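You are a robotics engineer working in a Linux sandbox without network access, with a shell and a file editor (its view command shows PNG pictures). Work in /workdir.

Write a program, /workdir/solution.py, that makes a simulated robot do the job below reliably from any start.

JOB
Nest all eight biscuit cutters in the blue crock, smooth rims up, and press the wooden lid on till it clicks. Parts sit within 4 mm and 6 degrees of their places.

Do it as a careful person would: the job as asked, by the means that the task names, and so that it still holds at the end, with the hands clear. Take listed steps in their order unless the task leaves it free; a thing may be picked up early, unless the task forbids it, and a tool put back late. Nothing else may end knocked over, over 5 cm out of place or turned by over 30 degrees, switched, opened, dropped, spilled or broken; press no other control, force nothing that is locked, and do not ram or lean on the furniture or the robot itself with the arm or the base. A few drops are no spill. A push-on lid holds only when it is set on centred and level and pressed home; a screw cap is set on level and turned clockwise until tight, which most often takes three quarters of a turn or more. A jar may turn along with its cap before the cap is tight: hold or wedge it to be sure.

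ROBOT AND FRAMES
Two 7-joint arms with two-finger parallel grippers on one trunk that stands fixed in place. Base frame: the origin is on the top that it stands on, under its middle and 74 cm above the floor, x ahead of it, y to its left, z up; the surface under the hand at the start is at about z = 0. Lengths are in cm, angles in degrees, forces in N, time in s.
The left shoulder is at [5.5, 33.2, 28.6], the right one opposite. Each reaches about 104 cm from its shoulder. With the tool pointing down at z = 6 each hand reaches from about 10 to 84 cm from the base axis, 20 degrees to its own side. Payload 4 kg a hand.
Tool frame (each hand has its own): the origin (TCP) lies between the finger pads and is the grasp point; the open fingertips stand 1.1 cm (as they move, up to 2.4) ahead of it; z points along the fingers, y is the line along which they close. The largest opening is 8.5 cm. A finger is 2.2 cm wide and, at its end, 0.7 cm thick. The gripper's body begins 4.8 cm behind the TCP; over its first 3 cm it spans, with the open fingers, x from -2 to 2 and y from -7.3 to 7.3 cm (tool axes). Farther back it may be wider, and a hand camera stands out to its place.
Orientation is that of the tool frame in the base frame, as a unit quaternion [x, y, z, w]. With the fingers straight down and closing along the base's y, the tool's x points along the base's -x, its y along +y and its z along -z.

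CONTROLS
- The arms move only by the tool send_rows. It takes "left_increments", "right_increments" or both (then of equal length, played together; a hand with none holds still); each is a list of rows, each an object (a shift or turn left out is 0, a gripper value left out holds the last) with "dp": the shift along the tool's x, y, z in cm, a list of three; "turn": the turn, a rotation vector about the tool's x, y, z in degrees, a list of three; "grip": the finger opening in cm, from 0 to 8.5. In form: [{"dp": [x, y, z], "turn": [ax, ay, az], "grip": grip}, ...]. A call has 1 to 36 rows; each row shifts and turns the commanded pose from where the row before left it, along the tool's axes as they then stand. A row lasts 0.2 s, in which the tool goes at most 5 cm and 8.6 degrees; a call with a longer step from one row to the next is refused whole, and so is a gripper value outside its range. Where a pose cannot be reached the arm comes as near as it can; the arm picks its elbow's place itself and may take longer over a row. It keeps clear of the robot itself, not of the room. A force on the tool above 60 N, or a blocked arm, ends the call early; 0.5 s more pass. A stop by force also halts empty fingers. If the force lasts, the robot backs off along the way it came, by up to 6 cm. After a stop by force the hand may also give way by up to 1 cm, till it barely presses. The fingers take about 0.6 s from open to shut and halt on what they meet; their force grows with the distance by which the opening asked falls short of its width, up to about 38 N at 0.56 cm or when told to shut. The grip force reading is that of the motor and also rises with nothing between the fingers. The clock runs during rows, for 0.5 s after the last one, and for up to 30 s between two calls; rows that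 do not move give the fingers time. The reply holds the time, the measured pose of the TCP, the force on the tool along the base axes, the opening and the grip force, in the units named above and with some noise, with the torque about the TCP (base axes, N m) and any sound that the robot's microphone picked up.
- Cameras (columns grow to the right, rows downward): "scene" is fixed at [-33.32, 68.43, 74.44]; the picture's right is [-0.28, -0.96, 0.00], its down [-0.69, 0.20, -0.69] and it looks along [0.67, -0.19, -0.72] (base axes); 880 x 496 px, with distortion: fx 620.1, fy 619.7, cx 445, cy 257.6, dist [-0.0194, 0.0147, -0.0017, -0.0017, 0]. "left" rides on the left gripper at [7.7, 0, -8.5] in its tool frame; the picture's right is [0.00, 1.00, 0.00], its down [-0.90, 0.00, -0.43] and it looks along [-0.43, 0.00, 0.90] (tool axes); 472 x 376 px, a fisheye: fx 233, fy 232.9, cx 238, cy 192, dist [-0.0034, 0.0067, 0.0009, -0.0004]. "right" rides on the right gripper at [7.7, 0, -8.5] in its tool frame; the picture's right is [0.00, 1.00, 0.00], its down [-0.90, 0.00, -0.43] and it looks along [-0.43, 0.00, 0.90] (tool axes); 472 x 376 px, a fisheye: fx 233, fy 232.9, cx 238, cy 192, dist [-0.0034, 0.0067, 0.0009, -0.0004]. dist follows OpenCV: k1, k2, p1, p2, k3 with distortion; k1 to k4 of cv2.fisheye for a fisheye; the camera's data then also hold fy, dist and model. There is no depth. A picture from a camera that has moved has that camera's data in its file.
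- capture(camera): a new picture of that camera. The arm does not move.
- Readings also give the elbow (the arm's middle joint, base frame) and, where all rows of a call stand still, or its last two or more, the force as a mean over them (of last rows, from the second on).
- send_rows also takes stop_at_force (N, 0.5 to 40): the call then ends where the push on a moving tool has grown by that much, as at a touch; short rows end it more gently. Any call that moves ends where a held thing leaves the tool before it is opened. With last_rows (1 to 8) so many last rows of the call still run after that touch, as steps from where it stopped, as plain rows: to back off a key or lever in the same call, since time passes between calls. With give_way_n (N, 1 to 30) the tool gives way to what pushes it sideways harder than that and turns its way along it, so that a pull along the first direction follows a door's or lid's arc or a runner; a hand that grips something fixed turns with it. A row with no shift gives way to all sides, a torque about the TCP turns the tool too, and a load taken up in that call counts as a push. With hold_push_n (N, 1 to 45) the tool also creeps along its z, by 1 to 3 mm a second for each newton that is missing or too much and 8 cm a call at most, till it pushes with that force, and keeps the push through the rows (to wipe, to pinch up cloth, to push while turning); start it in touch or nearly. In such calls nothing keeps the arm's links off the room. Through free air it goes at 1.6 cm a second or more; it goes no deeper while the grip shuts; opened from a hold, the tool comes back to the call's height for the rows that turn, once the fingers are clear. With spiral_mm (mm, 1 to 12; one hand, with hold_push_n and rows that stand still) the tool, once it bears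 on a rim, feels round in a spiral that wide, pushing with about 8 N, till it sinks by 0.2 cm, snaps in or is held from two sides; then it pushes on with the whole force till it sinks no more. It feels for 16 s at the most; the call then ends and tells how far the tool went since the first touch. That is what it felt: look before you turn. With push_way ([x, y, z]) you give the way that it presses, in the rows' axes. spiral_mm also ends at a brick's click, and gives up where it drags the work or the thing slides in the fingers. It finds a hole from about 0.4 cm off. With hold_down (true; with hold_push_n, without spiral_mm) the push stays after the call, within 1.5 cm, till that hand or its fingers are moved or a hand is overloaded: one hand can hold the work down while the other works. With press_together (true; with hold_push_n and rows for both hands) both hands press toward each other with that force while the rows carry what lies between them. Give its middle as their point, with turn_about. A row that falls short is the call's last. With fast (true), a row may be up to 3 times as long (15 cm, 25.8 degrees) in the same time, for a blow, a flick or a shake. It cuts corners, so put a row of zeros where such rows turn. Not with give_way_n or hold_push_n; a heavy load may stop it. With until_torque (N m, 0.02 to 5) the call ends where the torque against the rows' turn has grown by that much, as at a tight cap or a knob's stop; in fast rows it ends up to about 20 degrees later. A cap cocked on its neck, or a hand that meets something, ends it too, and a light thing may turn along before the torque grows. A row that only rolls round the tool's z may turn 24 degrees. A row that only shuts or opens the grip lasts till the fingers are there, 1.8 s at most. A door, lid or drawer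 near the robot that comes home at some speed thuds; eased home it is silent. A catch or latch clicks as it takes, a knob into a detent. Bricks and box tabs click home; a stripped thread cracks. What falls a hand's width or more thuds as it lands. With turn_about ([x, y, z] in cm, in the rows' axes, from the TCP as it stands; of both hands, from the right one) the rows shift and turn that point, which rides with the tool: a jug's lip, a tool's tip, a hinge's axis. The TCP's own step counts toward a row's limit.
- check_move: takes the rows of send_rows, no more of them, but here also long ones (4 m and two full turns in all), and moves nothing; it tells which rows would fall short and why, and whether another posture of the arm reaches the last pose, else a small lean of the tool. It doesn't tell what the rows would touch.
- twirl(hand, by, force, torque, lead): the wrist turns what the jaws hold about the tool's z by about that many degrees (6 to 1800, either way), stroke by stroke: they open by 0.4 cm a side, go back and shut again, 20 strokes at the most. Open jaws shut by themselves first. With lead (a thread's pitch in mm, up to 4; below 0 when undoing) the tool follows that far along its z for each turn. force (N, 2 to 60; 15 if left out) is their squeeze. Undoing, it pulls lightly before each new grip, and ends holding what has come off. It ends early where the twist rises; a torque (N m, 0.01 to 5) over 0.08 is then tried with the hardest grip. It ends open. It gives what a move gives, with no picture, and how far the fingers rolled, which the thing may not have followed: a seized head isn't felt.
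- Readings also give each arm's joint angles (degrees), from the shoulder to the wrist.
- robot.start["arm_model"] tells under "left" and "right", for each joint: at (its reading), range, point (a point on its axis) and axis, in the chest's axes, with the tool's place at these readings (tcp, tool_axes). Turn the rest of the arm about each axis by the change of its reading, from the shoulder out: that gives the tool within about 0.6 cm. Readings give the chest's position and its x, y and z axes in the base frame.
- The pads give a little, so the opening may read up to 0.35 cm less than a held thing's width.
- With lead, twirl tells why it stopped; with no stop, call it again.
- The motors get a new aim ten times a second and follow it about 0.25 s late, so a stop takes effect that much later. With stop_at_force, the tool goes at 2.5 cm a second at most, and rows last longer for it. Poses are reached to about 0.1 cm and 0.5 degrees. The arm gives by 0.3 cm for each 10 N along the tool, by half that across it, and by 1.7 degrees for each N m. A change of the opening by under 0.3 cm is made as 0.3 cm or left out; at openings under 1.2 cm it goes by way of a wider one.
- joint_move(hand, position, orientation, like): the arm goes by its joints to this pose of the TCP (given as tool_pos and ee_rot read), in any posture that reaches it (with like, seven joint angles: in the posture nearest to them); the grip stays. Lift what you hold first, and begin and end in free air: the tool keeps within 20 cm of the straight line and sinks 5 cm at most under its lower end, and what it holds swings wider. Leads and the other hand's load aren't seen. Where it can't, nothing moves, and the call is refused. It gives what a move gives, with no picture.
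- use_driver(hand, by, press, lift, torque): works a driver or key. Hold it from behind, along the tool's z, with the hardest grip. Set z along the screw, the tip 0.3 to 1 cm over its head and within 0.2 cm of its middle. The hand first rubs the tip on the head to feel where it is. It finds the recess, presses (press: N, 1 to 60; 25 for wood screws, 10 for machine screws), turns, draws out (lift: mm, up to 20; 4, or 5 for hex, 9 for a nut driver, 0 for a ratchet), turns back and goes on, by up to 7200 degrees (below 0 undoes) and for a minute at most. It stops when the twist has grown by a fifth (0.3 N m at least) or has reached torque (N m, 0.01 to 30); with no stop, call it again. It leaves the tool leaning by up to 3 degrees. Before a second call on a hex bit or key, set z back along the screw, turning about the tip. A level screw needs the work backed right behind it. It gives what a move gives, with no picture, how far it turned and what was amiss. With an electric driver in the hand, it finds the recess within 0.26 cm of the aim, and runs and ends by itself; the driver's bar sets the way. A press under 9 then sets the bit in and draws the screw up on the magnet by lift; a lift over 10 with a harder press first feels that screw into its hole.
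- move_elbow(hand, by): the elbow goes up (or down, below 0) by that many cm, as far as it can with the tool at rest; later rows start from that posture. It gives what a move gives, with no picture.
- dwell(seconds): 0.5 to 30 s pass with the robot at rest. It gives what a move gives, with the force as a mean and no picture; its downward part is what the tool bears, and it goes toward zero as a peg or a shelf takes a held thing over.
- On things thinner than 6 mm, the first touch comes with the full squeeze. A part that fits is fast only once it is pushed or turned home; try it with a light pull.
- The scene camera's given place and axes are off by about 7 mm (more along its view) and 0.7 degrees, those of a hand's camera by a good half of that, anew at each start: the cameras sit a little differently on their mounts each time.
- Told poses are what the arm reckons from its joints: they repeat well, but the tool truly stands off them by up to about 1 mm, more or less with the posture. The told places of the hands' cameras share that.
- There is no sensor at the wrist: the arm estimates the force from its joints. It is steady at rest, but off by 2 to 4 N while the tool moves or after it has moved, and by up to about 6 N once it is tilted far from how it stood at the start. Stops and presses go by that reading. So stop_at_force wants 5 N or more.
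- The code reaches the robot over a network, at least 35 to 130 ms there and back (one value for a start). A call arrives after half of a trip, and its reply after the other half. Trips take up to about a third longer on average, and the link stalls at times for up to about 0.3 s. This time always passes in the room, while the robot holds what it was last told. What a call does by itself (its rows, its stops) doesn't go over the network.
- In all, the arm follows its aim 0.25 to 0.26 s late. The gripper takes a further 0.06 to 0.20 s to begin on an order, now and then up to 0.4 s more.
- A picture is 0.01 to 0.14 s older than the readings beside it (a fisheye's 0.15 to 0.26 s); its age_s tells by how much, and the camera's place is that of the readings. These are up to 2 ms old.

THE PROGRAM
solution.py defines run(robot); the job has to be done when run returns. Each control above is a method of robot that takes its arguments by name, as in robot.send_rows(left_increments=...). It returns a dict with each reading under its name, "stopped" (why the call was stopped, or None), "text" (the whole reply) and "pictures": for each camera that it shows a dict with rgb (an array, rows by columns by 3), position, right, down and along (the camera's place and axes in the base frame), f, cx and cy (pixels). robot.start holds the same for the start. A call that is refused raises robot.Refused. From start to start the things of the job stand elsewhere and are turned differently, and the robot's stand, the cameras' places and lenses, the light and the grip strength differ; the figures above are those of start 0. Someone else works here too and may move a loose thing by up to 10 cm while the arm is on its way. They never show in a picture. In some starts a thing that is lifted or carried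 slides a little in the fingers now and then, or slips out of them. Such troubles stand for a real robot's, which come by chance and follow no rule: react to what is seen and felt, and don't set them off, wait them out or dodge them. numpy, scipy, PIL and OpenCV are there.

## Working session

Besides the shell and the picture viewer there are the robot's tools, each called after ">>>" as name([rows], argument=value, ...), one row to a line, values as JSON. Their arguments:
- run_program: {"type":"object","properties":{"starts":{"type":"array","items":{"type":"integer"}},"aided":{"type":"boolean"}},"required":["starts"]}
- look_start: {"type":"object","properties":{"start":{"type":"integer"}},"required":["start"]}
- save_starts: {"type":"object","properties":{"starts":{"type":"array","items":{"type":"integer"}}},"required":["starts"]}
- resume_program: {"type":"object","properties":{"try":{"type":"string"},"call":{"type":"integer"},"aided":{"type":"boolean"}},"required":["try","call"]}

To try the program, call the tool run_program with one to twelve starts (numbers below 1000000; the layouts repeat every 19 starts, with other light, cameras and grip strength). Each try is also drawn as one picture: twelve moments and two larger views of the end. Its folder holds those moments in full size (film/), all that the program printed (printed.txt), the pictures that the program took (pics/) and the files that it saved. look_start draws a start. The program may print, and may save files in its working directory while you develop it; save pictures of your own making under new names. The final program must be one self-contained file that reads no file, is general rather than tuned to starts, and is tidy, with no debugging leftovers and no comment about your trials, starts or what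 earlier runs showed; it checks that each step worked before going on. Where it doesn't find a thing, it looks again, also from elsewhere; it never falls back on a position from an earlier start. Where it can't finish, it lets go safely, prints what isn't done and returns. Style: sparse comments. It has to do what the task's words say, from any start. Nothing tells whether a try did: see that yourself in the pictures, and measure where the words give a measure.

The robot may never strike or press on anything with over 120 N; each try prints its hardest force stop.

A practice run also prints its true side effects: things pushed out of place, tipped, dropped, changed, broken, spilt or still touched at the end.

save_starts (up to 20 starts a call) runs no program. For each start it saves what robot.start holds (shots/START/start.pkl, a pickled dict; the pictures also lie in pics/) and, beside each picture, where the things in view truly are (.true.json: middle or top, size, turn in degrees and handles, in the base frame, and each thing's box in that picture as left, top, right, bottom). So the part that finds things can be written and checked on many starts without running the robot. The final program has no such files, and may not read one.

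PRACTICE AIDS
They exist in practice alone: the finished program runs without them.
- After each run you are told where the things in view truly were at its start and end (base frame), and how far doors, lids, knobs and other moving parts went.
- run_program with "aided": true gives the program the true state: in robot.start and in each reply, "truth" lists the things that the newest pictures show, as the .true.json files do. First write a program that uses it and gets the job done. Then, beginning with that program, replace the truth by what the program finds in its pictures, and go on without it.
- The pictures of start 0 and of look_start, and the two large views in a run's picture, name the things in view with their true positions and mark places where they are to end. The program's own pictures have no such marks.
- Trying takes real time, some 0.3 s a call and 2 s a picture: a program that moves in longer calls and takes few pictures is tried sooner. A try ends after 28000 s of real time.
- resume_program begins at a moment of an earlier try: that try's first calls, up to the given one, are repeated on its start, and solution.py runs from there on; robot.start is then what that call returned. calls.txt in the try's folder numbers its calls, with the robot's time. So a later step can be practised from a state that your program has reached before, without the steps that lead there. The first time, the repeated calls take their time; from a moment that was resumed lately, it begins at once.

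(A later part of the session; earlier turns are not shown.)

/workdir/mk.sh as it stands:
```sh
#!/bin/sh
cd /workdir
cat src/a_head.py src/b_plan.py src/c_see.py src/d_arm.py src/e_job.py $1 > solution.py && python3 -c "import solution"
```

```bash
cd /workdir && cat src/c_see.py
```

```text
# ---------------------------------------------------------------- seeing
# A thing's anchor is the centre of its plainest circle.

TABLE_RGB = np.array([160.0, 140.0, 112.0], np.float32)
# hue, hue tolerance and least saturation, in a picture balanced on the table's colour
COLOURS = {'teal': (-148, 17, 0.20), 'green': (138, 34, 0.17), 'yellow': (84, 11, 0.33), 'orange': (56, 10, 0.33),
           'red': (31, 15, 0.30), 'pink': (-2, 22, 0.15), 'purple': (-66, 30, 0.14), 'crock': (-120, 15, 0.17),
           'lid': (50, 14, 0.22)}
BEAD = 0.12
ANCHOR_HEIGHT = {**dict.fromkeys(CUTTERS, CUTTER_HEIGHT - 0.08), 'crock': 3.6, 'lid': 1.2}
# the corners of each thing's section, as radius and height over the anchor
PROFILES = {name: np.array([(r, -0.03), (r - 0.05, -ANCHOR_HEIGHT[name])]) for name, r in CUTTERS.items()}
PROFILES['crock'] = np.array([(5.1, -0.1), (5.2, -0.6), (4.75, 0.8)])
PROFILES['lid'] = np.array([(5.25, 0.0), (5.25, -1.2), (5.1, 0.2)])


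class View:
    """A picture of a hand's fisheye camera. The mount corrects the camera's told place and axes."""

    def __init__(self, picture, mount, gain=1.0):
        self.lens = picture
        self.told = np.array(picture['position']), np.array([picture[k] for k in ('right', 'down', 'along')]).T
        self.remount(mount)
        self.rgb = picture['rgb'].astype(np.float32) * gain
        smooth = cv2.GaussianBlur(self.rgb, (0, 0), 0.7)
        red, green, blue = np.log(smooth + 10).transpose(2, 0, 1)
        a, b = (red - green) / 2 ** 0.5, (red + green - 2 * blue) / 6 ** 0.5
        hue, saturation, value = np.degrees(np.arctan2(b - 0.1, a - 0.04)), np.hypot(a - 0.04, b - 0.1), smooth.max(2)
        self.like = {name: ramp(abs((hue - h + 180) % 360 - 180), 1.4 * dh, 0.7 * dh) * ramp(saturation, 0.75 * s, 1.2 * s)
                     for name, (h, dh, s) in COLOURS.items()}
        self.table = (b > np.interp(value, [40, 100, 190], [0.21, 0.15, 0.065])) & (b < 0.42) & (abs(a - 0.42 * b) < 0.055)
        self.like['white'] = ramp(np.hypot(a - 0.01, b - 0.02), 0.17, 0.1) * ramp(value, 60, 100) * ~self.table

    def remount(self, mount):
        self.position, self.axes = mounted(*self.told, mount)

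    def project(self, points):
        seen = ((points - self.position) @ self.axes).astype(np.float32)
        across = np.hypot(seen[..., 0], seen[..., 1]) + 1e-6
        angle = np.arctan2(across, seen[..., 2])
        scale = angle * np.polyval(np.float32([*self.lens['dist'][::-1], 1]), np.minimum(angle, 1.4) ** 2) / across
        focal, centre = np.float32([[self.lens['f'], self.lens['fy']], [self.lens['cx'], self.lens['cy']]])
        return seen[..., :2] * scale[..., None] * focal + centre

    @staticmethod
    def read(image, pixels):
        rows = pixels.reshape(len(pixels), -1, 2)
        return cv2.remap(image, rows, None, cv2.INTER_LINEAR).reshape(pixels.shape[:-1] + image.shape[2:])

    def sample(self, image, points):
        return self.read(image, self.project(points))

    def balance(self):
        """The gains that give the table, the commonest colour ahead of the robot, its standard colour."""
        top = self.sample(self.rgb, lattice(np.arange(12, 56.0), np.arange(-8, 40.0), [0.0])).reshape(-1, 3)
        top = np.log(top[top.min(1) > 25])
        tint = top - top[:, 1:2]
        alike = np.linalg.norm(tint[:, None] - tint, axis=-1) < 0.06
        table = alike[alike.sum(1).argmax()]
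        return TABLE_RGB / np.exp(np.median(tint[table], 0) + np.median(top[table, 1]))

    def edge(self, points, across, reach):
        """The contrast across the edge at these points, their pixels, and a step outward."""
        pixels = self.project(points)
        step = unit(self.project(points + 0.1 * across) - pixels) * np.float32(reach)
        contrast = np.linalg.norm(self.read(self.rgb, pixels - step) - self.read(self.rgb, pixels + step), axis=-1)
        return contrast / (contrast + 40), pixels, step

    def support(self, name, anchors, axes, reach=1.2, nested=False):
        """How plainly each edge of the thing shows, all round, for each anchor and axis."""
        outward = ring(axes, 64)
        anchors, axes, found = anchors[:, None], axes[..., None, :], []
        rim = anchors + (RADIUS[name] - BEAD) * outward
        across = unit(np.cross(rim - self.position, np.cross(axes, outward)))
        if name in CUTTERS:
            colour = self.sample(self.like[name], rim)
            found += [colour * self.edge(rim + side * BEAD * across, across, reach)[0] for side in (1, -1)]
        if not nested:
            lean = np.stack([dot(outward, across), dot(axes, across)], -1)
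            corner = PROFILES[name][(lean @ PROFILES[name].T).argmax(-1)]
            contrast, pixels, step = self.edge(anchors + corner[..., :1] * outward + corner[..., 1:] * axes, across, reach)
            inside, outside = (self.read(self.like[name], pixels + side * 2.5 * step) for side in (-1, 1))
            found.append(contrast * inside * (1 - outside))
        return np.stack(found, -1)

    def fit(self, name, anchor, axis=UP, spread=1.0, hinge=None, nested=False):
        """Fits the thing's edges near the anchor; given a hinge, it may also be tilted about that line."""
        ray = unit(anchor - self.position)
        pixel = np.linalg.norm(anchor - self.position) / self.lens['f']
        size = RADIUS[name] / pixel
        moves = np.vstack([ring(ray, 4)[:2], ray * self.lens['f'] / size]) * pixel
        step = max(spread / pixel / 7, 1.0)
        steps = lattice(np.arange(-7, 8), np.arange(-7, 8), [0], [0]).reshape(-1, 4)
        near = lattice(*[[0, -1, 1]] * 3, [0] if hinge is None else [0, -1, 1]).reshape(-1, 4)
        for _ in range(40):
            anchors = anchor + step * steps[:, :3] @ moves
            axes = axis if hinge is None else unit(axis + np.outer(step * steps[:, 3] / size, np.cross(hinge, axis)))
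            best = self.support(name, anchors, axes, max(0.8 * step, 1.0), nested).mean((1, 2)).argmax()
            anchor, axis = anchors[best], axis if hinge is None else axes[best]
            if best == 0 or steps is not near:
                step *= 0.5
            steps = near
            if step < 0.06:
                break
        support = self.support(name, anchor[None], axis, nested=nested)[0]
        return Fit(anchor, axis, float(support.mean()), float((support.max(1) > 0.2).mean()))

    def has(self, name, anchor, axis=UP, within=0.3, least=0.2):
        """Whether the thing shows where it is due."""
        fit, ray = self.fit(name, anchor, axis, 0.6), unit(anchor - self.position)
        depth = (fit.anchor - anchor) @ ray
        return fit.score > least and abs(depth) < 4 * within and np.linalg.norm(fit.anchor - anchor - depth * ray) < within

    def at_height(self, point, height):
        """The point on the same line of sight at that height."""
        return self.position + (point - self.position) * (height - self.position[2]) / (point[2] - self.position[2])

    def shows(self, point):
        column, row = self.project(point)
        return 10 < column < self.rgb.shape[1] - 10 and 10 < row < self.rgb.shape[0] - 50

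    def guesses(self, name, count):
        """The places where the picture has most of a ring or disc of the thing's colour and size."""
        cell = 0.3
        places = lattice(np.arange(-5, 85, cell), np.arange(-35, 95, cell), [ANCHOR_HEIGHT[name]])[:, :, 0]
        from_middle = np.linalg.norm(lattice(*[np.arange(-24, 25) * cell] * 2), axis=-1) - RADIUS[name]
        body = (from_middle < 0) & (from_middle > (-0.6 if name in CUTTERS else -1.2))
        halo = (from_middle > 0.8) & (from_middle < 1.8)
        score = cv2.filter2D(self.sample(self.like[name], places), -1, body / body.sum() - 0.8 * halo / halo.sum())
        peaks = (score == ndimage.maximum_filter(score, 13)) & (score > 0.15)
        return places[peaks][np.argsort(-score[peaks])[:count]]

    def find(self, name, expected=None):
        """The thing standing on the table, or None. Away from where it is expected it has to show more plainly."""
        def standing(guess, least_score, least_cover):
            if apart(guess, self.position) > 1.6 * (self.position[2] - guess[2]):
                return None
            fit = self.fit(name, guess)
            anchor = self.at_height(fit.anchor, ANCHOR_HEIGHT[name])
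            seen, due = (np.linalg.norm(point - self.position) for point in (fit.anchor, anchor))
            size_error = (RADIUS[name] / seen - RADIUS[name] / due) * self.lens['f']
            if fit.score > least_score and fit.cover > least_cover and abs(size_error + 0.5) < 1.2 + 0.04 * RADIUS[name] * self.lens['f'] / due:
                return Fit(anchor, UP, fit.score, fit.cover)
            return None

        plain = 0.5 if name in CUTTERS and name != 'white' else 0.43
        fits = [standing(expected, 0.28, 0.5)] if expected is not None and self.shows(expected) else []
        if not any(fit and fit.score > plain for fit in fits):
            fits += [standing(guess, plain, 0.75) for guess in self.guesses(name, 2)]
        return max(filter(None, fits), key=lambda fit: fit.score, default=None)

    def bare_table(self):
        table = cv2.morphologyEx(np.uint8(self.table), cv2.MORPH_OPEN, np.ones((3, 3)))
        patches = ndimage.label(table)[0]
        return np.float32(np.bincount(patches.ravel(), table.ravel())[patches] > 1500)

    def table_edges(self):
        """How far ahead and to the left the picture shows the table to end in a long straight edge."""
        xs, ys = np.arange(10, 100, 0.25), np.arange(0, 110, 0.25)
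        table = self.sample(self.bare_table(), lattice(xs, ys, [0.0]))[..., 0] > 0.5
        edges = []
        for ends in ((table * xs[:, None]).max(0), (table * ys).max(1)):
            straight = (abs(ends[:, None] - ends) < 0.3).sum(1) > 40
            edges.append((ends * straight).max())
        return np.array(edges)

    def skyline(self):
        """For each cell of the map, the least height at which the table can be seen past it."""
        levels = np.arange(0, 30, 2.0)
        clear = self.sample(self.bare_table(), lattice(MAP_X, MAP_Y, levels)) > 0.9
        clear[..., -1] = True
        return levels[clear.argmax(-1)]


@dataclass
class Fit:
    anchor: np.ndarray
    axis: np.ndarray
    score: float
    cover: float


def mounted(position, axes, mount):
    return position + axes @ mount[:3], axes @ Rotation.from_rotvec(mount[3:], degrees=True).as_matrix()


@dataclass
class Sighting:
    side: str
    position: np.ndarray
    axes: np.ndarray
    ray: np.ndarray
    height: float
    landmark: int


def sighted(sightings, mount):
    """Where the lines of sight meet the heights of their things."""
    positions, axes = mounted(np.array([s.position for s in sightings]), np.array([s.axes for s in sightings]), mount)
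    rays = np.einsum('nij,nj->ni', axes, [s.ray for s in sightings])
    return positions + rays * (([s.height for s in sightings] - positions[:, 2]) / rays[:, 2])[:, None]


class Scene:
    """What the pictures have shown: the things' places, the walls, the clutter and the cameras' mounts."""

    def __init__(self, pictures):
        self.mounts = {side: np.zeros(6) for side in SIGN}
        self.gains = {side: View(pictures[side], self.mounts[side]).balance() for side in SIGN}
        self.calibrated, self.charted = set(), {side: [] for side in SIGN}
        self.latest, self.sightings = {}, []
        self.landmarks = itertools.count()
        self.touched = set()
        self.walls = np.array([55.0, 38.0])
        self.skyline = np.full((len(MAP_X), len(MAP_Y)), 28.0)

    def place(self, name):
        sighting = self.latest.get(name)
        return sighted([sighting], self.mounts[sighting.side])[0] if sighting else None

    def study(self, side, picture, names):
        """Looks for these things in the picture. Returns the view and the names of those found."""
        view, found = View(picture, self.mounts[side], self.gains[side]), set()
        for name in names:
            before = self.place(name)
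            fit = view.find(name, before)
            if fit is None:
                continue
            doubt = 0.4 if side in self.calibrated else 3.0
            unmoved = before is not None and name not in self.touched and apart(before, fit.anchor) < doubt
            landmark = self.latest[name].landmark if unmoved else next(self.landmarks)
            ray = unit(fit.anchor - view.position)
            self.latest[name] = Sighting(side, *view.told, ray @ view.axes, ANCHOR_HEIGHT[name], landmark)
            self.touched.discard(name)
            found.add(name)
            if fit.cover > 0.9 and ray[2] < -0.6:
                self.sightings.append(self.latest[name])
        if side in self.calibrated:
            self.calibrate(side)
        self.chart(side, view)
        return view, found

    def calibrate(self, side):
        """Finds the mount with which the sightings of each landmark agree. Returns whether there are enough."""
        sightings = [s for s in self.sightings if s.side == side]
        group = np.unique([s.landmark for s in sightings], return_inverse=True)[1]
        if len(sightings) - len(set(group)) < 4:
            return False
        rays = np.array([s.axes @ s.ray for s in sightings])
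        weights = -rays[:, 2] / (0.03 + 0.0012 * np.array([s.position[2] for s in sightings]))

        def errors(mount):
            places = sighted(sightings, mount)[:, :2]
            means = np.stack([np.bincount(group, p * weights ** 2) / np.bincount(group, weights ** 2) for p in places.T], 1)
            return np.concatenate([((places - means[group]) * weights[:, None]).ravel(), mount / 0.6])

        self.mounts[side] = least_squares(errors, self.mounts[side], loss='soft_l1').x
        if side not in self.calibrated:
            self.calibrated.add(side)
            for view in self.charted[side]:
                self.chart(side, view)
        return True

    def chart(self, side, view):
        view.remount(self.mounts[side])
        if side not in self.calibrated:
            self.charted[side].append(view)
        if view.position[2] > 22:
            self.walls = np.maximum(self.walls, view.table_edges() - (0.6 if side in self.calibrated else 2.2))
        self.skyline = np.minimum(self.skyline, view.skyline())

    def room(self, limbs):
        cells = lattice(MAP_X, MAP_Y)
        cylinders = {name: (*self.place(name)[:2], RADIUS[name], HEIGHT[name]) for name in self.latest}
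        for x, y, radius, _ in cylinders.values():
            self.skyline[apart(cells, np.array([x, y])) < radius + 2.5] = 0
        inside = (cells[..., 0] > 15) & (cells < self.walls - 2).all(-1)
        clutter = ndimage.grey_opening(self.skyline * inside, 2)
        return Room(*self.walls, ndimage.maximum_filter(clutter, 5), cylinders, limbs)
```

```bash
cd /workdir && cat src/d_arm.py src/e_job.py; cat dev_log.py
```

```text
# ---------------------------------------------------------------- moving one arm

class Arm:
    def __init__(self, robot, side):
        self.robot, self.side = robot, side
        self.senses = np.array([SIGN[side], 1] * 3 + [SIGN[side]])
        self.sounds = ''
        self.read(robot.start)
        self.resync()

    def read(self, reply):
        """Takes in the readings. Returns why the call was stopped, or None."""
        self.position = np.array(reply[f'{self.side}_tool_pos'])
        self.axes = Rotation.from_quat(reply[f'{self.side}_ee_rot']).as_matrix()
        self.width = reply[f'{self.side}_width']
        self.joints = reply[f'{self.side}_joint angles'] * self.senses
        self.sounds += str(reply.get('heard', ''))
        return reply['stopped']

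    def resync(self):
        """Takes the measured pose for the commanded one."""
        self.aim, self.aim_axes = self.position, self.axes
        yaw = np.degrees(np.arctan2(-self.axes[0, 1], self.axes[1, 1]))
        pitch = np.degrees(np.arctan2(self.axes[2, 0], -self.axes[2, 2]))
        self.pose = unwound(self.side, [*self.position, yaw, pitch], self.joints[6])

    def limbs(self):
        axes, tcp, wrist, elbow = forward(self.side, self.joints)
        return [(shoulder(self.side), elbow, 6.5), (elbow, wrist, 6.5), (wrist, tcp - 7 * axes[:, 2], 10.0)]

    def swing(self, pose):
        """Goes to the pose by the joints, with the elbow up."""
        turn = Rotation.from_matrix(tool_axes(pose)).as_quat()
        try:
            stopped = self.read(self.robot.joint_move(hand=self.side, position=pose[:3].tolist(), orientation=turn.tolist(),
                                                      like=(posture(self.side, pose) * self.senses).tolist()))
        except self.robot.Refused:
            return self.move(pose)
        self.pose, self.aim, self.aim_axes = pose, pose[:3], tool_axes(pose)
        return self.settle(stopped)

    def move(self, *waypoints, speed=2.0, **options):
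        """Goes straight through the waypoints, easing at each. Returns why it was stopped, or None."""
        poses, last = [], self.pose
        for goal in waypoints:
            change = goal - last
            count = int(np.ceil(max(np.linalg.norm(change[:3]) / speed, np.hypot(*change[3:]) / 6, 0.1))) + 2
            steps = np.minimum(np.minimum(np.arange(count) + 1, count - np.arange(count)), 3)
            poses += list(last + np.outer(steps.cumsum() / steps.sum(), change))
            last = goal
        for first in range(0, len(poses), 36):
            rows = []
            for pose in poses[first:first + 36]:
                axes = tool_axes(pose)
                turn = Rotation.from_matrix(self.aim_axes.T @ axes).as_rotvec(degrees=True)
                rows.append({'dp': ((pose[:3] - self.aim) @ self.aim_axes).tolist(), 'turn': turn.tolist()})
                self.pose, self.aim, self.aim_axes = pose, pose[:3], axes
            stopped = self.settle(self.send(rows, **options))
            if stopped:
                return stopped
        return None

    def settle(self, stopped):
        if stopped or np.linalg.norm(self.position - self.aim) > 0.4:
            self.resync()
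        return stopped

    def send(self, rows, **options):
        return self.read(self.robot.send_rows(**{f'{self.side}_increments': rows}, **options))

    def grip(self, width):
        self.send([{'grip': float(min(width, MAX_OPENING))}])

    def picture(self):
        self.read(self.robot.dwell(seconds=0.5))
        return self.robot.capture(camera=self.side)['pictures'][self.side]


# ---------------------------------------------------------------- the job

YAWS, PITCHES = lattice(np.arange(0, 360, 7.5), np.arange(-50, 51, 10.0)).reshape(-1, 2).T
PARKED = {'left': [40, 33, 66, 180, 33], 'right': [30, -25, 38, 200, 0]}
SURVEY = [((-6, 7), 17, 120), ((7, 3), 22, 0), ((-2, -8), 17, -120), ((4, 8), 15, -50), ((0, 0), 24, 60)]
IN_VIEW = [7, 0, 5.5]
SEATED_LID = 3.6
GIRTH = {**{name: 2 * r for name, r in CUTTERS.items()}, 'lid': 2 * KNOB_RADIUS}


@dataclass
class Hold:
    """A thing in the fingers: its anchor in the tool frame, and the tool's pitch at which it is upright."""
    name: str
    anchor: np.ndarray
    pitch: float

    @property
    def axis(self):
        return tool_axes(np.array([0, 0, 0, 0, self.pitch]))[2]

    def balls(self):
        corners = [self.anchor + r * ring(self.axis, 12) + z * self.axis for r, z in PROFILES[self.name][:2]]
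        return np.vstack([hand_balls(GIRTH[self.name]), np.pad(np.vstack(corners), ((0, 0), (0, 1)))])


def planned_anchor(name, pitch):
    """Where the anchor lies in the tool frame when the fingertips take the top of the thing."""
    sin, cos = np.sin(np.radians(pitch)), np.cos(np.radians(pitch))
    depth = (1.4 if name in CUTTERS else 1.9) - 0.9 * abs(sin)
    below_top = HEIGHT[name] - ANCHOR_HEIGHT[name]
    return np.stack([-below_top * sin, 0 * sin, fingertip(GIRTH[name]) - depth / cos + below_top * cos], -1)


def viewpoint(side, point, poses):
    """Poses beside these from which the camera sees the point past the fingers."""
    looks = pose_at(side, point, IN_VIEW, poses[..., 3], poses[..., 4])
    looks[..., 2] = np.maximum(looks[..., 2], poses[..., 2] + 3.5)
    return looks


def approach(side, point, poses):
    """The stages of the way down to these poses."""
    return [viewpoint(side, point, poses), raised(poses, 3.5), raised(poses, 1.5), poses]


def nest_poses(side, name, centre, anchor, yaw, pitch):
    """Poses that hold the lid on the crock, or a cutter as deep in it as the fingertips allow."""
    poses = pose_at(side, np.array([*centre[:2], SEATED_LID + ANCHOR_HEIGHT['lid']]), anchor, yaw, pitch)
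    if name in CUTTERS:
        lean = np.radians(poses[..., 4])
        poses[..., 2] = CROCK_HEIGHT + 0.25 + fingertip(GIRTH[name]) * np.cos(lean) + 1.1 * abs(np.sin(lean))
    return poses


class Job:
    def __init__(self, robot):
        self.arms = {side: Arm(robot, side) for side in SIGN}
        self.arm, self.hold = None, None
        self.nested, self.closed = [], False
        self.scene_camera = np.array(robot.start['pictures']['scene']['position'])
        self.scene = Scene(robot.start['pictures'])
        for side in SIGN:
            self.scene.study(side, robot.start['pictures'][side], RADIUS)

    # ------------------------------------------------------------ getting about

    def room(self, alone=False):
        camera = [(self.scene_camera, self.scene_camera, 5.0)]
        return self.scene.room({side: camera + ([] if alone else arm.limbs()) for side, arm in self.arms.items()})

    def balls(self, arm):
        return self.hold.balls() if self.hold and arm is self.arm else hand_balls(arm.width)

    def check(self, stopped):
        if self.hold and abs(self.arm.width - GIRTH[self.hold.name]) > 0.6:
            name, self.hold = self.hold.name, None
            raise Trouble(f'{name} slipped out of the fingers')
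        if stopped:
            raise Trouble(stopped)

    def travel(self, goal, arm=None):
        arm = arm or self.arm
        for pose in self.room().route(arm.side, arm.joints, arm.pose, goal, self.balls(arm)):
            self.check(arm.swing(pose))

    def use(self, side):
        """Gives the table to this arm, with the other one out of its way."""
        if self.arm is self.arms[side]:
            return
        other = self.arms[OTHER[side]]
        other.grip(3.0)
        self.travel(unwound(other.side, PARKED[other.side]), other)
        self.arm = self.arms[side]
        if side not in self.scene.calibrated:
            self.survey()

    # ------------------------------------------------------------ looking

    def look(self):
        loose = [name for name in RADIUS if name not in self.nested and not (self.hold and name == self.hold.name)]
        view, found = self.scene.study(self.arm.side, self.arm.picture(), loose)
        self.check(None)
        return view, found

    def look_over(self, point, height, roll=None, within=40):
        """Takes a picture with the camera as nearly over the point as the arm can bring it."""
        arm = self.arm
        rolls = np.arange(-135, 136, 45) if roll is None else [roll]
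        dx, dy, dz, rolls = lattice(np.arange(-30, 31, 5), np.arange(-30, 31, 5), [0, 6], rolls).reshape(-1, 4).T
        poses = np.stack([point[0] + dx, point[1] + dy, height + dz, 0 * dx, 0 * dx], 1)
        poses[:, 3] = posture(arm.side, poses)[:, 6] - rolls
        off = apart(poses[:, :3] + 5 * tool_axes(poses)[..., 0], point)
        cost = np.where(off < within, 4 * off + 4 * dz + 0.05 * abs(rolls - arm.joints[6]), np.inf)
        cost += self.room().strain(arm.side, [poses], self.balls(arm))
        if not np.isfinite(cost.min()):
            return set()
        self.travel(poses[cost.argmin()])
        return self.look()[1]

    def survey(self):
        """Looks the table over from several sides, which also shows how the camera sits on the hand."""
        side = self.arm.side
        self.arm.grip(MAX_OPENING)
        middle = np.mean([self.scene.place(name)[:2] for name in self.scene.latest] or [self.scene.walls - 30], 0)
        turn = 1 if self.arm.joints[6] > 0 else -1
        for count, (shift, height, roll) in enumerate(SURVEY):
            self.look_over(middle + shift, height, roll * turn)
            if count >= 2 and self.scene.calibrate(side):
                return

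    def search(self, name):
        """Looks for a thing where it was last seen, then all over the table, if need be with the other arm."""
        last = self.scene.place(name)
        first = self.arm.side if self.arm else 'left' if self.scene.walls[1] > 60 else 'right'
        for side in [first] if self.hold else [first, OTHER[first]]:
            self.use(side)
            if last is None and self.scene.place(name) is not None:
                return
            far, left = self.scene.walls
            spots = lattice(np.linspace(15, far - 16, 3), np.linspace(left - 54, left - 12, 3)).reshape(-1, 2)
            spots = list(spots[np.argsort(apart(spots, self.arm.position if last is None else last))])
            for spot in ([] if last is None else [last]) + spots:
                if name in self.look_over(spot, 20, within=18):
                    return
        self.scene.latest.pop(name, None)
        raise Trouble(f'{name} is not to be seen')

    def hole(self, view):
        """The innermost rim in the crock, as the view shows it."""
        centre = self.scene.place('crock')
        if not self.nested:
            return centre
        fit = self.in_nest(view, self.nested[-1])
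        if fit is None:
            raise Trouble(f'{self.nested.pop()} is no longer in the crock')
        return fit.anchor

    def in_nest(self, view, name):
        level = CROCK_FLOOR + ANCHOR_HEIGHT[name]
        fit = view.fit(name, np.array([*self.scene.place('crock')[:2], level]), spread=0.6, nested=True)
        if fit.score < 0.3 or fit.cover < 0.55 or abs(fit.anchor[2] - level) > 1.2:
            return None
        return Fit(view.at_height(fit.anchor, level), UP, fit.score, fit.cover)

    # ------------------------------------------------------------ planning

    def grasps(self, side, name, place, room):
        poses = pose_at(side, place, planned_anchor(name, PITCHES), YAWS, PITCHES)
        return poses, room.strain(side, approach(side, place, poses), hand_balls(min(GIRTH[name] + 1.3, MAX_OPENING)), [name])

    def nestings(self, side, name, anchor, pitches, room):
        crock = self.scene.place('crock')
        poses = nest_poses(side, name, crock, anchor, YAWS, pitches)
        balls = hand_balls(min(GIRTH[name] + 0.8, MAX_OPENING))
        return poses, room.strain(side, approach(side, crock, poses), balls, [name, 'crock'])

    def onward_cost(self, side, name, room):
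        """For each stance of a grasp, the cost of taking the thing straight into the crock."""
        poses, strain = self.nestings(side, name, planned_anchor(name, PITCHES), PITCHES, room)
        strain = strain + 1000 * (abs(PITCHES + 5) > 36) + abs(PITCHES) * (0.3 if name in CUTTERS else 2)
        return np.where(PITCHES[:, None] == PITCHES, strain + 0.05 * abs(poses[:, None, 3] - poses[:, 3]), np.inf).min(1)

    def plan(self, name):
        """The best grasp: its cost, arm and pose, and whether the thing can go straight into the crock."""
        room, options = self.room(alone=True), []
        for side, arm in self.arms.items():
            poses, cost = self.grasps(side, name, self.scene.place(name), room)
            onward = self.onward_cost(side, name, room)
            cost = cost + abs(PITCHES) + np.minimum(onward, 200)
            if arm is self.arm:
                cost += 0.05 * abs(poses[:, 3] - arm.pose[3])
            elif self.arm or side == 'left':
                cost += 40 if side in self.scene.calibrated else 70
            best = cost.argmin()
            options.append((cost[best], side, poses[best], onward[best] < 200))
        cost, side, pose, direct = min(options, key=lambda option: option[0])
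        if not np.isfinite(cost):
            raise Trouble(f'neither hand can get at {name}')
        return side, pose, direct

    # ------------------------------------------------------------ handling

    def pick(self, name):
        """Takes the thing up. Returns whether it can go straight into the crock."""
        for _ in range(6):
            for needed in ('crock', name):
                if self.scene.place(needed) is None:
                    self.search(needed)
            side, grasp, direct = self.plan(name)
            if self.arm is not self.arms[side]:
                self.use(side)
                continue
            arm, before = self.arm, self.scene.place(name)
            arm.grip(GIRTH[name] + 1.3)
            self.travel(viewpoint(side, before, grasp))
            if name not in self.look()[1]:
                self.search(name)
                continue
            place = self.scene.place(name)
            stages = approach(side, place, pose_at(side, place, planned_anchor(name, grasp[4]), *grasp[3:])[None])
            if apart(place, before) < 1.0 and np.isfinite(self.room().strain(side, stages, hand_balls(arm.width), [name])):
                break
        else:
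            raise Trouble(f'no steady grasp of {name}')
        above, grasp = stages[1][0], stages[3][0]
        self.scene.touched.add(name)
        self.check(arm.move(above))
        if not self.look()[0].has(name, place):
            raise Trouble(f'{name} is no longer under the hand')
        self.check(arm.move(raised(grasp, HEIGHT[name] - 1.0), speed=0.5, stop_at_force=8))
        self.check(arm.move(grasp + np.pad(arm.aim - arm.position, (0, 2)) * [1, 1, 0, 0, 0], speed=0.5, stop_at_force=8))
        arm.grip(0)
        if abs(arm.width - GIRTH[name]) > 0.35:
            raise Trouble(f'the fingers missed {name}')
        self.hold = Hold(name, (place - arm.position) @ arm.axes * [1, 0, 1], grasp[4])
        self.scene.latest.pop(name)
        self.note('grasp', self.look()[0])
        self.check(arm.move(raised(arm.pose, 3.0), speed=1.5) or arm.move(raised(arm.pose, 2.5)))
        return direct

    def note(self, tag, view):
        pass

    def held_fit(self, view, hinge=False):
        arm, hold = self.arm, self.hold
        return view.fit(hold.name, arm.position + arm.axes @ hold.anchor, arm.axes @ hold.axis, 0.8, arm.axes[:, 1] if hinge else None)

    def line_up(self):
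        """Brings the held thing over the crock. Returns the pose to lower it to and the pose to look from."""
        arm, hold = self.arm, self.hold
        for _ in range(4):
            poses, strain = self.nestings(arm.side, hold.name, hold.anchor, np.full(len(YAWS), hold.pitch), self.room())
            cost = strain + 0.05 * abs(poses[:, 3] - arm.pose[3])
            if not np.isfinite(cost.min()):
                raise Trouble(f'no way into the crock with {hold.name}')
            yaw, before = poses[cost.argmin(), 3], self.scene.place('crock')
            lookout = viewpoint(arm.side, before, poses[cost.argmin()])
            self.travel(lookout)
            view, found = self.look()
            if 'crock' not in found:
                self.search('crock')
            elif apart(self.scene.place('crock'), before) < 1.0:
                break
        else:
            raise Trouble('the crock does not stay put')
        self.note('look', view)
        centre = self.scene.place('crock')
        if hold.name in CUTTERS:
            hole = self.hole(view)
            centre = hole + (centre - hole) * min(0.5, 0.04 / (apart(centre, hole) + 1e-6))
        goal = nest_poses(arm.side, hold.name, centre, hold.anchor, yaw, hold.pitch)
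        self.scene.touched.add('crock')
        self.check(arm.move(raised(goal, 3.5)))
        view = self.look()[0]
        self.note('over', view)
        if hold.name in CUTTERS and not view.has('crock', self.scene.place('crock'), within=0.7, least=0.1):
            raise Trouble('the crock is no longer under the hand')
        self.check(arm.move(raised(goal, 2.1 if hold.name in CUTTERS else 1.5)))
        foot = arm.position + arm.axes @ (hold.anchor - ANCHOR_HEIGHT[hold.name] * hold.axis)
        goal[:2] += centre[:2] - foot[:2]
        self.check(arm.move(np.array([*goal[:2], arm.pose[2] - 0.35, *goal[3:]]), speed=0.5))
        return goal, lookout

    def let_go(self):
        name, self.hold = self.hold.name, None
        self.arm.grip(GIRTH[name] + 0.8)
        self.check(self.arm.move(raised(self.arm.pose, 1.5), raised(self.arm.pose, 3.5), speed=1.0))

    def nest(self):
        arm, name = self.arm, self.hold.name
        goal, lookout = self.line_up()
        stopped = arm.move(goal, speed=0.4, stop_at_force=6)
        self.check(None)
        if stopped and arm.position[2] > goal[2] + 0.5:
            raise Trouble(f'{name} met a rim')
        self.let_go()
        self.check(arm.move(lookout))
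        view, found = self.look()
        if self.in_nest(view, name) is None:
            raise Trouble(f'{name} is not seen in its place')
        self.scene.latest.pop(name, None)
        self.nested.append(name)

    def close(self):
        arm = self.arm
        goal, lookout = self.line_up()
        arm.sounds = ''
        arm.move(raised(goal, -1.0), speed=0.3, stop_at_force=6)
        self.check(None)
        for force in (20, 30, 40):
            if 'snap' not in arm.sounds and 'click' not in arm.sounds:
                arm.send([{}] * 5, hold_push_n=force, push_way=(-UP @ arm.axes).tolist())
                arm.resync()
        if 'snap' not in arm.sounds and 'click' not in arm.sounds:
            raise Trouble('the lid did not click')
        self.let_go()
        self.closed = True

    def set_down(self):
        """Stands the held thing on a free spot from which it can go straight into the crock."""
        arm, hold, room = self.arm, self.hold, self.room(alone=True)
        spots = lattice(np.arange(15, room.far_wall - 10, 3), np.arange(-15, room.left_wall - 8, 3), [ANCHOR_HEIGHT[hold.name]]).reshape(-1, 3)
        gaps = np.min([apart(spots, np.array(c)) - c[2] for c in room.cylinders.values()], 0) - RADIUS[hold.name]
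        spots = spots[(gaps > 2.5) & (room.clutter_height(spots[:, None] + 6 * ring(UP, 8)).max(1) == 0)]
        spots = spots[np.argsort(apart(spots, self.scene.place('crock')) + 0.3 * apart(spots, arm.position))]
        onward, options = {side: self.onward_cost(side, hold.name, room) for side in SIGN}, []
        for spot in spots:
            poses = pose_at(arm.side, spot, hold.anchor, YAWS[PITCHES == 0], hold.pitch)
            balls = hand_balls(min(GIRTH[hold.name] + 0.8, MAX_OPENING))
            cost = self.room().strain(arm.side, [poses, raised(poses, 5.5)], balls) + 0.05 * abs(poses[:, 3] - arm.pose[3])
            if np.isfinite(cost.min()):
                again = min((self.grasps(side, hold.name, spot, room)[1] + abs(PITCHES) + onward[side]).min()
                            + 40 * (side != arm.side) for side in SIGN)
                options.append((cost.min() + again + 2 * len(options), poses[cost.argmin()]))
                if options[-1][0] < 40 or len(options) > 25:
                    break
        if not options:
            raise Trouble(f'no free spot for {hold.name}')
        goal = min(options, key=lambda option: option[0])[1]
        self.travel(raised(goal, 5.5))
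        self.check(arm.move(raised(goal, 1.0)))
        arm.move(raised(goal, -0.1), speed=0.3, stop_at_force=6)
        self.check(None)
        self.let_go()
        self.look_over(goal, 14)

    def back_off(self):
        """After a trouble: lifts the hand clear, and puts down what it holds."""
        arm = self.arm
        if arm is None:
            return
        if not self.hold and arm.position[2] < 8:
            arm.grip(arm.width + 0.8)
        if arm.position[2] < 9:
            self.check(arm.move(raised(arm.pose, 9.5 - arm.position[2]), speed=1.0))
        if self.hold:
            self.set_down()

    def step(self):
        name = next((name for name in CUTTERS if name not in self.nested), 'lid')
        if not self.pick(name):
            self.set_down()
        elif name == 'lid':
            self.close()
        else:
            self.nest()

    def work(self):
        troubles = 0
        while not self.closed and troubles < 6:
            done = len(self.nested)
            try:
                self.step()
            except Trouble as trouble:
                print('Trouble:', trouble)
                troubles += 1
                try:
                    self.back_off()
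                except Trouble as trouble:
                    print('Trouble:', trouble)
            if len(self.nested) > done:
                troubles = 0
        if self.arm:
            self.arm.move(raised(self.arm.pose, 8))
        print('DONE' if self.closed else 'NOT DONE')


def run(robot):
    Job(robot).work()

import pickle,time,sys,traceback,builtins
np.set_printoptions(precision=2,suppress=True,linewidth=220)
def _key(n): return 'crock' if 'crock' in n else 'lid' if 'wooden lid' in n else n.split()[0] if 'cutter' in n else n
def L(*a):
    builtins.print(*a,file=REC.f,flush=True)
def print(*a):
    L('>>>',*a); builtins.print(len(REC.log)-1,*a)
class Rec:
    def __init__(s,robot):
        s.f=open('dev.txt','w'); s.r=robot; s.start=robot.start; s.Refused=robot.Refused; s.log=[('start',{},robot.start)]; s.truth={}; s.upd(robot.start); s.t=time.process_time(); s.last=None
    def upd(s,res):
        s.fresh=set()
        for t in res.get('truth',[]):
            k=_key(t['name']); o=s.truth.get(k); s.truth[k]=t; s.fresh.add(k)
    def __getattr__(s,name):
        f=getattr(s.r,name)
        def g(**kw):
            fr=sys._getframe(1); st=[]
            while fr and fr.f_code.co_name!='work':
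                st.append(fr.f_code.co_name); fr=fr.f_back
            tag='/'.join(x for x in st[::-1] if x not in('step','send','picture','g','wrapped'))
            cpu=time.process_time()-s.t
            try: res=f(**kw)
            except s.Refused as e:
                print('REFUSED',name,tag,e); raise
            s.upd(res); s.t=time.process_time()
            a=JOB.arms[kw.get('hand') or kw.get('camera') or ('left' if 'left_increments' in kw else 'right' if 'right_increments' in kw else JOB.arm.side)]
            H=JOB.hold
            s.log.append((name+':'+tag,kw,{**res,'mount':JOB.scene.mounts[a.side].copy(),'gain':JOB.scene.gains[a.side],'hold':H and dict(vars(H)),'nested':list(JOB.nested)}))
            if name not in('capture','dwell'):
                h=a.side; p=np.array(res[h+'_tool_pos']); R=Rotation.from_quat(res[h+'_ee_rot']).as_matrix(); ex=''
                if H and H.name in s.fresh:
                    t=s.truth[H.name]; ex=f"| {H.name} {(np.array(t['centre'])-p)@R-(H.anchor-(ANCHOR_HEIGHT[H.name]-HEIGHT[H.name]/2)*H.axis)} t{t['tilt']}"
                L(f'{len(s.log)-1:3d} {res["clock"]:6.1f} {h[0]} {tag:28s}',p,'ph %.0f'%np.degrees(np.arctan2(R[2,0],-R[2,2])),np.array(res[h+'_joint angles']).round().astype(int),'w',res[h+'_width'],'F',res[h+'_wrist_force'],ex,res.get('heard',''),(res['stopped'] or '')[:110],'cpu %.1f'%cpu if cpu>2 else '')
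            return res
        return g
    def save(s): pickle.dump(s.log,open('log.pkl','wb'))
def tr(n):
    t=REC.truth.get(n)
    return None if t is None else np.array(t['centre'])
_study=Scene.study
def wrapped(self,side,picture,names,*a,**k):
    view,found=_study(self,side,picture,names,*a,**k)
    L('      see',len(REC.log)-1,self.mounts[side],self.walls,' '.join(f'{n}{(self.place(n)-tr(n))[:2] if tr(n) is not None else self.place(n)[:2].round(1)}' for n in found))
    return view,found
Scene.study=wrapped
def _note(self,tag,view):
    a,h=self.arm,self.hold; out=[]
    if not h: return
    for hinge in(False,True):
        f=self.held_fit(view,hinge); ax=f.axis@a.axes
        out.append(f'{(f.anchor-a.position)@a.axes-h.anchor} {np.degrees(np.arctan2(ax[0],-ax[2]))-h.pitch:.1f} s{f.score:.2f}')
    t=tr(h.name)
    L('      HELD',tag,h.name,h.anchor,*out,'true',None if t is None else (t+[0,0,ANCHOR_HEIGHT[h.name]-HEIGHT[h.name]/2]-a.position)@a.axes-h.anchor,REC.truth.get(h.name,{}).get('tilt'))
Job.note=_note
_in=Job.in_nest
def _in_nest(self,view,name):
    f=_in(self,view,name); c=self.scene.place('crock'); g=view.fit(name,np.array([*c[:2],4.12]),spread=0.6,nested=True)
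    L('      NEST',name,f is not None,(view.at_height(g.anchor,4.12)-c)[:2],'z %.2f s %.2f c %.2f'%(g.anchor[2],g.score,g.cover),'true',None if tr(name) is None else tr(name)-tr('crock'))
    return f
Job.in_nest=_in_nest
def run(robot):
    global REC,JOB
    REC=Rec(robot)
    try:
        JOB=Job(REC); JOB.work()
    finally: REC.save()
```

```bash
cd /workdir && ./mk.sh && ls runs && cat tl.py ev.py t18.py t19.py && cat dev_slip.py
```

```text
002_start1
003_start1
004_start1
005_start5
006_start5
007_start2
007_start24
008_start19
008_start27
008_start29
008_start32
008_start34
008_start37
009_start29
009_start34
009_start41
009_start42
009_start44
009_start45
009_start47
009_start49
009_start50
009_start52
009_start54
009_start55
010_start32
010_start41
010_start49
010_start52
import pickle,sys,time
exec(''.join(open(f'/workdir/src/{f}.py').read() for f in('a_head','b_plan','c_see','d_arm','e_job')))
from vlib import grid,save
np.set_printoptions(precision=2,suppress=True,linewidth=200)
def key(n): return 'crock' if 'crock' in n else 'lid' if 'wooden lid' in n else n.split()[0] if 'cutter' in n else None
def caps(run):
    log=pickle.load(open(f'runs/{run}/log.pkl','rb')); out=[]; last=log[0][2]
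    for i,(n,k,r) in enumerate(log):
        if 'right_tool_pos' in r: last=r
        if n.startswith('capture'):
            side=list(r['pictures'])[0]
            T={key(t['name']):np.array(t['centre'])+[0,0,ANCHOR_HEIGHT[key(t['name'])]-HEIGHT[key(t['name'])]/2] for t in r.get('truth',[]) if key(t['name'])}
            out.append(dict(i=i,tag=n[8:],side=side,pic=r['pictures'][side],T=T,last=last,truth=r.get('truth'),mount=r.get('mount',np.zeros(6)),gain=r.get('gain',1.0),nested=r.get('nested'),hold=r.get('hold')))
    return out
def crop(v,name,a,size=400,gamma=0.7,like=False,margin=2.0):
    c=v.project(a); half=int((RADIUS[name]+margin)*233/np.linalg.norm(a-v.position)*1.25); k=size/2/half
    M=np.float32([[k,0,size/2-k*c[0]],[0,k,size/2-k*c[1]]])
    src=v.rgb if not like else np.dstack([v.like[name]*255]*3)
    return cv2.warpAffine((255*np.clip(src/255,0,1)**gamma).astype(np.uint8),M,(size,size),flags=cv2.INTER_CUBIC),M
def overlay(v,name,a,ax=UP,**kw):
    im,M=crop(v,name,a,**kw); o=ring(ax,48)
    for r,z in PROFILES[name][:2]:
        for q in v.project(a+r*o+z*ax)@M[:,:2].T+M[:,2]: cv2.circle(im,(int(q[0]),int(q[1])),1,(255,255,255) if name!='white' else (255,0,0),-1)
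    return im
import pickle,sys,glob,numpy as np
from scipy.spatial.transform import Rotation
np.set_printoptions(precision=2,suppress=True,linewidth=200)
def key(n): return 'crock' if 'crock' in n else 'lid' if 'wooden lid' in n else n.split()[0] if 'cutter' in n else None
for run in sorted(glob.glob(f'runs/{sys.argv[1]}*')):
    log=pickle.load(open(run+'/log.pkl','rb')); T={}; rel=None; held=None; print('==',run,len(log)); tcp=None
    for i,(n,k,r) in enumerate(log):
        side=k.get('hand') or k.get('camera') or ('left' if 'left_increments' in k else 'right' if 'right_increments' in k else None)
        H=r.get('hold'); h=H['name'] if H else None
        if h!=held: rel=None
        if side and side+'_tool_pos' in r: tcp=np.array(r[side+'_tool_pos']); R=Rotation.from_quat(r[side+'_ee_rot']).as_matrix()
        for t in r.get('truth',[]):
            m=key(t['name'])
            if not m: continue
            c=np.array(t['centre'])
            if m==h and tcp is not None and not n.startswith(('capture','dwell')):
                q=(c-tcp)@R
                if rel is not None and (np.linalg.norm(q-rel[0])>0.22 or abs(t['tilt']-rel[1])>1): print('  slide',i,n,m,q-rel[0],'tilt',t['tilt'],'w',r[side+'_width'])
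                rel=q,t['tilt']
            elif m!=h and m in T and T[m][2]!='held' and np.linalg.norm(c-T[m][0])>0.5: print('  moved',T[m][1],i,n,m,T[m][0],c,'tilt',t['tilt'],'tcp',tcp)
            T[m]=c,i,'held' if m==h or (m in T and T[m][2]=='held' and not n.startswith('capture')) else ''
        held=h
from tl import *
import glob
out=[]
for run in sorted(glob.glob('runs/00[89]*')):
    run=run[5:]
    if run=='008_start34': continue
    log=pickle.load(open(f'runs/{run}/log.pkl','rb')); ref=None
    for c in caps(run):
        if not c['hold']: continue
        s=c['side']; p=np.array(c['last'][s+'_tool_pos']); R=Rotation.from_quat(c['last'][s+'_ee_rot']).as_matrix(); h=Hold(**c['hold'])
        if h.name not in c['T']: continue
        kind='grasp' if c['tag'].startswith('pick') else 'over' if log[c['i']-2][0].endswith('move') else 'look'
        out.append(dict(run=run,i=c['i'],kind=kind,pic=c['pic'],mount=c['mount'],gain=c['gain'],p=p,R=R,h=c['hold'],true=(c['T'][h.name]-p)@R))
pickle.dump(out,open('held.pkl','wb')); print(len(out))
from tl import *
D=pickle.load(open('held.pkl','rb')); rows=[]
for d in D:
    h=Hold(**d['h']); v=View(d['pic'],d['mount'],d['gain']); p,R=d['p'],d['R']
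    f=v.fit(h.name,p+R@h.anchor,R@h.axis,1.0); a=(f.anchor-p)@R; ray=unit(f.anchor-v.position)@R; ac=np.array([ray[2],0,-ray[0]])
    g=v.fit(h.name,f.anchor,R@h.axis,0.3,R[:,1]); ax=g.axis@R; tilt=np.degrees(np.arctan2(ax[0],-ax[2]))-h.pitch
    if d['kind']=='grasp': ref=a,d['true'],tilt
    slide=d['true']-ref[1]
    if np.linalg.norm(slide[[0,2]])<0.2: slide=slide*0
    e=a-ref[0]-slide; e0=a-h.anchor-slide
    rows.append((h.name,h.pitch,d['kind'],e@ac,e@ray,e0@ac,e0@ray,tilt-ref[2],f.score,d['run'],d['i']))
pickle.dump(rows,open('rows.pkl','wb'))
for n in RADIUS:
    for lab,sel in(('neg',lambda p:p<-5),('pos',lambda p:p>=-5)):
        A=np.array([r[3:9] for r in rows if r[0]==n and sel(r[1]) and r[2]!='grasp'])
        if len(A): print(f'{n:7s}',lab,len(A),'rms',np.sqrt((A[:,:5]**2).mean(0)),'max',abs(A[:,:5]).max(0),'mean',A[:,:4].mean(0),'score %.2f'%A[:,5].min())

np.set_printoptions(precision=1,suppress=True,linewidth=220)
def _key(n): return 'crock' if 'crock' in n else 'lid' if 'wooden lid' in n else n.split()[0] if 'cutter' in n else n
T={}
_read=Arm.read
def read(self,reply):
    for t in reply.get('truth',[]): T[_key(t['name'])]=t
    self.clock=reply.get('clock'); return _read(self,reply)
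Arm.read=read
def run(robot):
    J=Job(robot); rng=np.random.default_rng(1)
    left=J.arms['left']; left.grip(3); J.travel(unwound('left',PARKED['left']),left); arm=J.arm=J.arms['right']
    n=0
    for k in range(60):
        P={m:np.array(T[m]['centre']) for m in RADIUS if m in T}
        ok=[m for m in P if m in CUTTERS and m!='white' and T[m]['tilt']==0 and 15<P[m][0]<50 and -2<P[m][1]<32 and apart(P[m],shoulder('right'))<68 and all(apart(P[m],P[o])>RADIUS[m]+RADIUS[o]+2.2 for o in P if o!=m)]
        if not ok: break
        m=rng.choice(ok); place=np.array([*P[m][:2],ANCHOR_HEIGHT[m]]); anchor=planned_anchor(m,np.array(0.0))
        g=pose_at('right',place,anchor,90,0)
        arm.grip(GIRTH[m]+1.2); arm.swing(raised(g,6)); arm.move(g,speed=1.5)
        if apart(np.array(T[m]['centre']),place)>0.3: arm.move(raised(g,6)); continue
        arm.grip(0); n+=1; t0=arm.clock; rel=(np.array(T[m]['centre'])-arm.position)@arm.axes
        for _ in range(500):
            s=np.array([rng.uniform(18,48),rng.uniform(0,30),place[2]])
            if apart(s,shoulder('right'))<66 and apart(s,place)>8 and all(apart(s,P[o])>RADIUS[m]+RADIUS[o]+2.5 for o in P if o!=m): break
        else: s=place
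        d=pose_at('right',s,anchor,90,0); lost=False
        for tag,f in(('lift',lambda:arm.move(raised(g,3),speed=1.5)),('lift2',lambda:arm.move(raised(g,5.5))),('swing',lambda:arm.swing(raised(d,6.3))),('down',lambda:arm.move(raised(d,1.0))),('touch',lambda:arm.move(d,speed=0.4,stop_at_force=6))):
            before=arm.position; st=f(); c=np.array(T[m]['centre']); q=(c-arm.position)@arm.axes
            if arm.width<GIRTH[m]-0.6:
                arm.read(robot.dwell(seconds=2)); print(n,'SLIP',m,tag,'%.1fs'%(arm.clock-t0-2),'from',before,'at',arm.position,'lies',np.array(T[m]['centre']),'tilt',T[m]['tilt'],(st or '')[:50]); lost=True; break
            if np.linalg.norm(q-rel)>0.25: print(n,'slide',m,tag,q-rel,T[m]['tilt'])
            rel=q
        arm.grip(GIRTH[m]+0.8); arm.move(np.array([*arm.pose[:2],10,*arm.pose[3:]]))
    print('carries',n)
```

>>> run_program(starts=[60,61])

```text
start 60: the program ran to its end; ended at 358 s after 263 calls; force stops 0; side effects: none; picture: runs/011_start60/film.png
truly, at the start (base frame, cm): stoneware crock middle [35.1, 13.3, 2.2], turned -98.0 degrees; white biscuit cutter middle [58.8, 21.0, 1.6], turned 72.0 degrees; teal biscuit cutter middle [45.4, 28.3, 1.6], turned -99.0 degrees; green biscuit cutter middle [23.1, 3.5, 1.6], turned 173.0 degrees; yellow biscuit cutter middle [21.1, 22.6, 1.6], turned -123.0 degrees; orange biscuit cutter middle [31.0, -5.9, 1.6], turned 40.0 degrees; red biscuit cutter middle [21.6, 11.7, 1.6], turned 55.0 degrees; pink biscuit cutter middle [31.3, 39.9, 1.6], turned 100.0 degrees; purple biscuit cutter middle [42.2, -0.2, 1.6], turned -164.0 degrees; wooden lid middle [58.5, 3.2, 1.8], turned 45.0 degrees; gingerbread door gable middle [42.4, -18.8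, 5.2], turned -90.0 degrees; gingerbread side wall middle [38.6, -18.8, 3.6], turned -90.0 degrees; gingerbread side wall middle [34.8, -18.8, 3.6], turned -90.0 degrees; gingerbread back gable middle [46.2, -18.8, 5.2], turned -90.0 degrees; wall biscuit holder middle [40.5, -18.8, 0.9], turned -90.0 degrees; gingerbread roof panel middle [27.0, -18.8, 1.1], turned 0.0 degrees
truly, at the end (base frame, cm): stoneware crock middle [35.1, 13.4, 2.2], turned -98.0 degrees; white biscuit cutter middle [35.1, 13.3, 2.6], turned 73.0 degrees; teal biscuit cutter middle [35.1, 13.3, 2.6], turned -100.0 degrees; green biscuit cutter middle [35.2, 13.4, 2.6], turned 173.0 degrees; yellow biscuit cutter middle [35.1, 13.3, 2.6], turned -122.0 degrees; orange biscuit cutter middle [35.1, 13.4, 2.6], turned 40.0 degrees; red biscuit cutter middle [35.1, 13.3, 2.6], turned 53.0 degrees; pink biscuit cutter middle [35.1, 13.3, 2.6], turned 105.0 degrees; purple biscuit cutter middle [35.1, 13.4, 2.6], turned -163.0 degrees; wooden lid middle [35.1, 13.4, 5.4], turned 45.0 degrees; gingerbread side wall middle [34.8, -18.8, 3.6], turned -90.0 degrees; gingerbread side wall middle [38.6, -18.8, 3.6], turned -90.0 degrees; gingerbread door gable middle [42.4, -18.8, 5.2], turned -90.0 degrees; gingerbread back gable middle [46.2, -18.8, 5.2], turned -90.0 degrees; wall biscuit holder middle [40.5, -18.8, 0.9], turned -90.0 degrees; gingerbread roof panel middle [27.0, -18.8, 1.1], turned 0.0 degrees
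DONE

start 61: the program ran to its end; ended at 359 s after 264 calls; force stops 0; side effects: none; picture: runs/011_start61/film.png
truly, at the start (base frame, cm): stoneware crock middle [36.2, 13.0, 2.2], turned -104.0 degrees; white biscuit cutter middle [49.3, 34.7, 1.6], turned -135.0 degrees; teal biscuit cutter middle [32.7, 29.3, 1.6], turned 35.0 degrees; green biscuit cutter middle [33.5, -0.9, 1.6], turned 130.0 degrees; yellow biscuit cutter middle [37.3, 40.3, 1.6], turned 166.0 degrees; orange biscuit cutter middle [19.5, 6.4, 1.6], turned -138.0 degrees; red biscuit cutter middle [43.2, 1.1, 1.6], turned -55.0 degrees; pink biscuit cutter middle [22.0, 26.9, 1.6], turned 52.0 degrees; purple biscuit cutter middle [14.4, 14.8, 1.6], turned 5.0 degrees; wooden lid middle [60.6, 3.3, 1.8], turned -139.0 degrees; gingerbread door gable middle [42.4, -18.8, 5.2], turned -90.0 degrees; gingerbread side wall middle [38.6, -18.8, 3.6], turned -90.0 degrees; gingerbread side wall middle [34.8, -18.8, 3.6], turned -90.0 degrees; gingerbread back gable middle [46.2, -18.8, 5.2], turned -90.0 degrees; wall biscuit holder middle [40.5, -18.8, 0.9], turned -90.0 degrees; gingerbread roof panel middle [27.0, -18.8, 1.1], turned 0.0 degrees
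truly, at the end (base frame, cm): stoneware crock middle [36.2, 13.0, 2.2], turned -104.0 degrees; white biscuit cutter middle [36.1, 13.0, 2.6], turned -173.0 degrees; teal biscuit cutter middle [36.1, 13.1, 2.6], turned 36.0 degrees; green biscuit cutter middle [36.1, 13.1, 2.6], turned 130.0 degrees; yellow biscuit cutter middle [36.1, 13.0, 2.6], turned -178.0 degrees; orange biscuit cutter middle [36.1, 12.9, 2.6], turned -136.0 degrees; red biscuit cutter middle [36.1, 12.9, 2.6], turned -57.0 degrees; pink biscuit cutter middle [36.1, 12.9, 2.6], turned 53.0 degrees; purple biscuit cutter middle [36.1, 13.0, 2.6], turned 9.0 degrees; wooden lid middle [36.2, 13.0, 5.4], turned -139.0 degrees; gingerbread side wall middle [34.8, -18.8, 3.6], turned -90.0 degrees; gingerbread door gable middle [42.4, -18.8, 5.2], turned -90.0 degrees; gingerbread side wall middle [38.6, -18.8, 3.6], turned -90.0 degrees; gingerbread back gable middle [46.2, -18.8, 5.2], turned -90.0 degrees; wall biscuit holder middle [40.5, -18.8, 0.9], turned -90.0 degrees; gingerbread roof panel middle [27.0, -18.8, 1.1], turned 0.0 degrees
DONE
```

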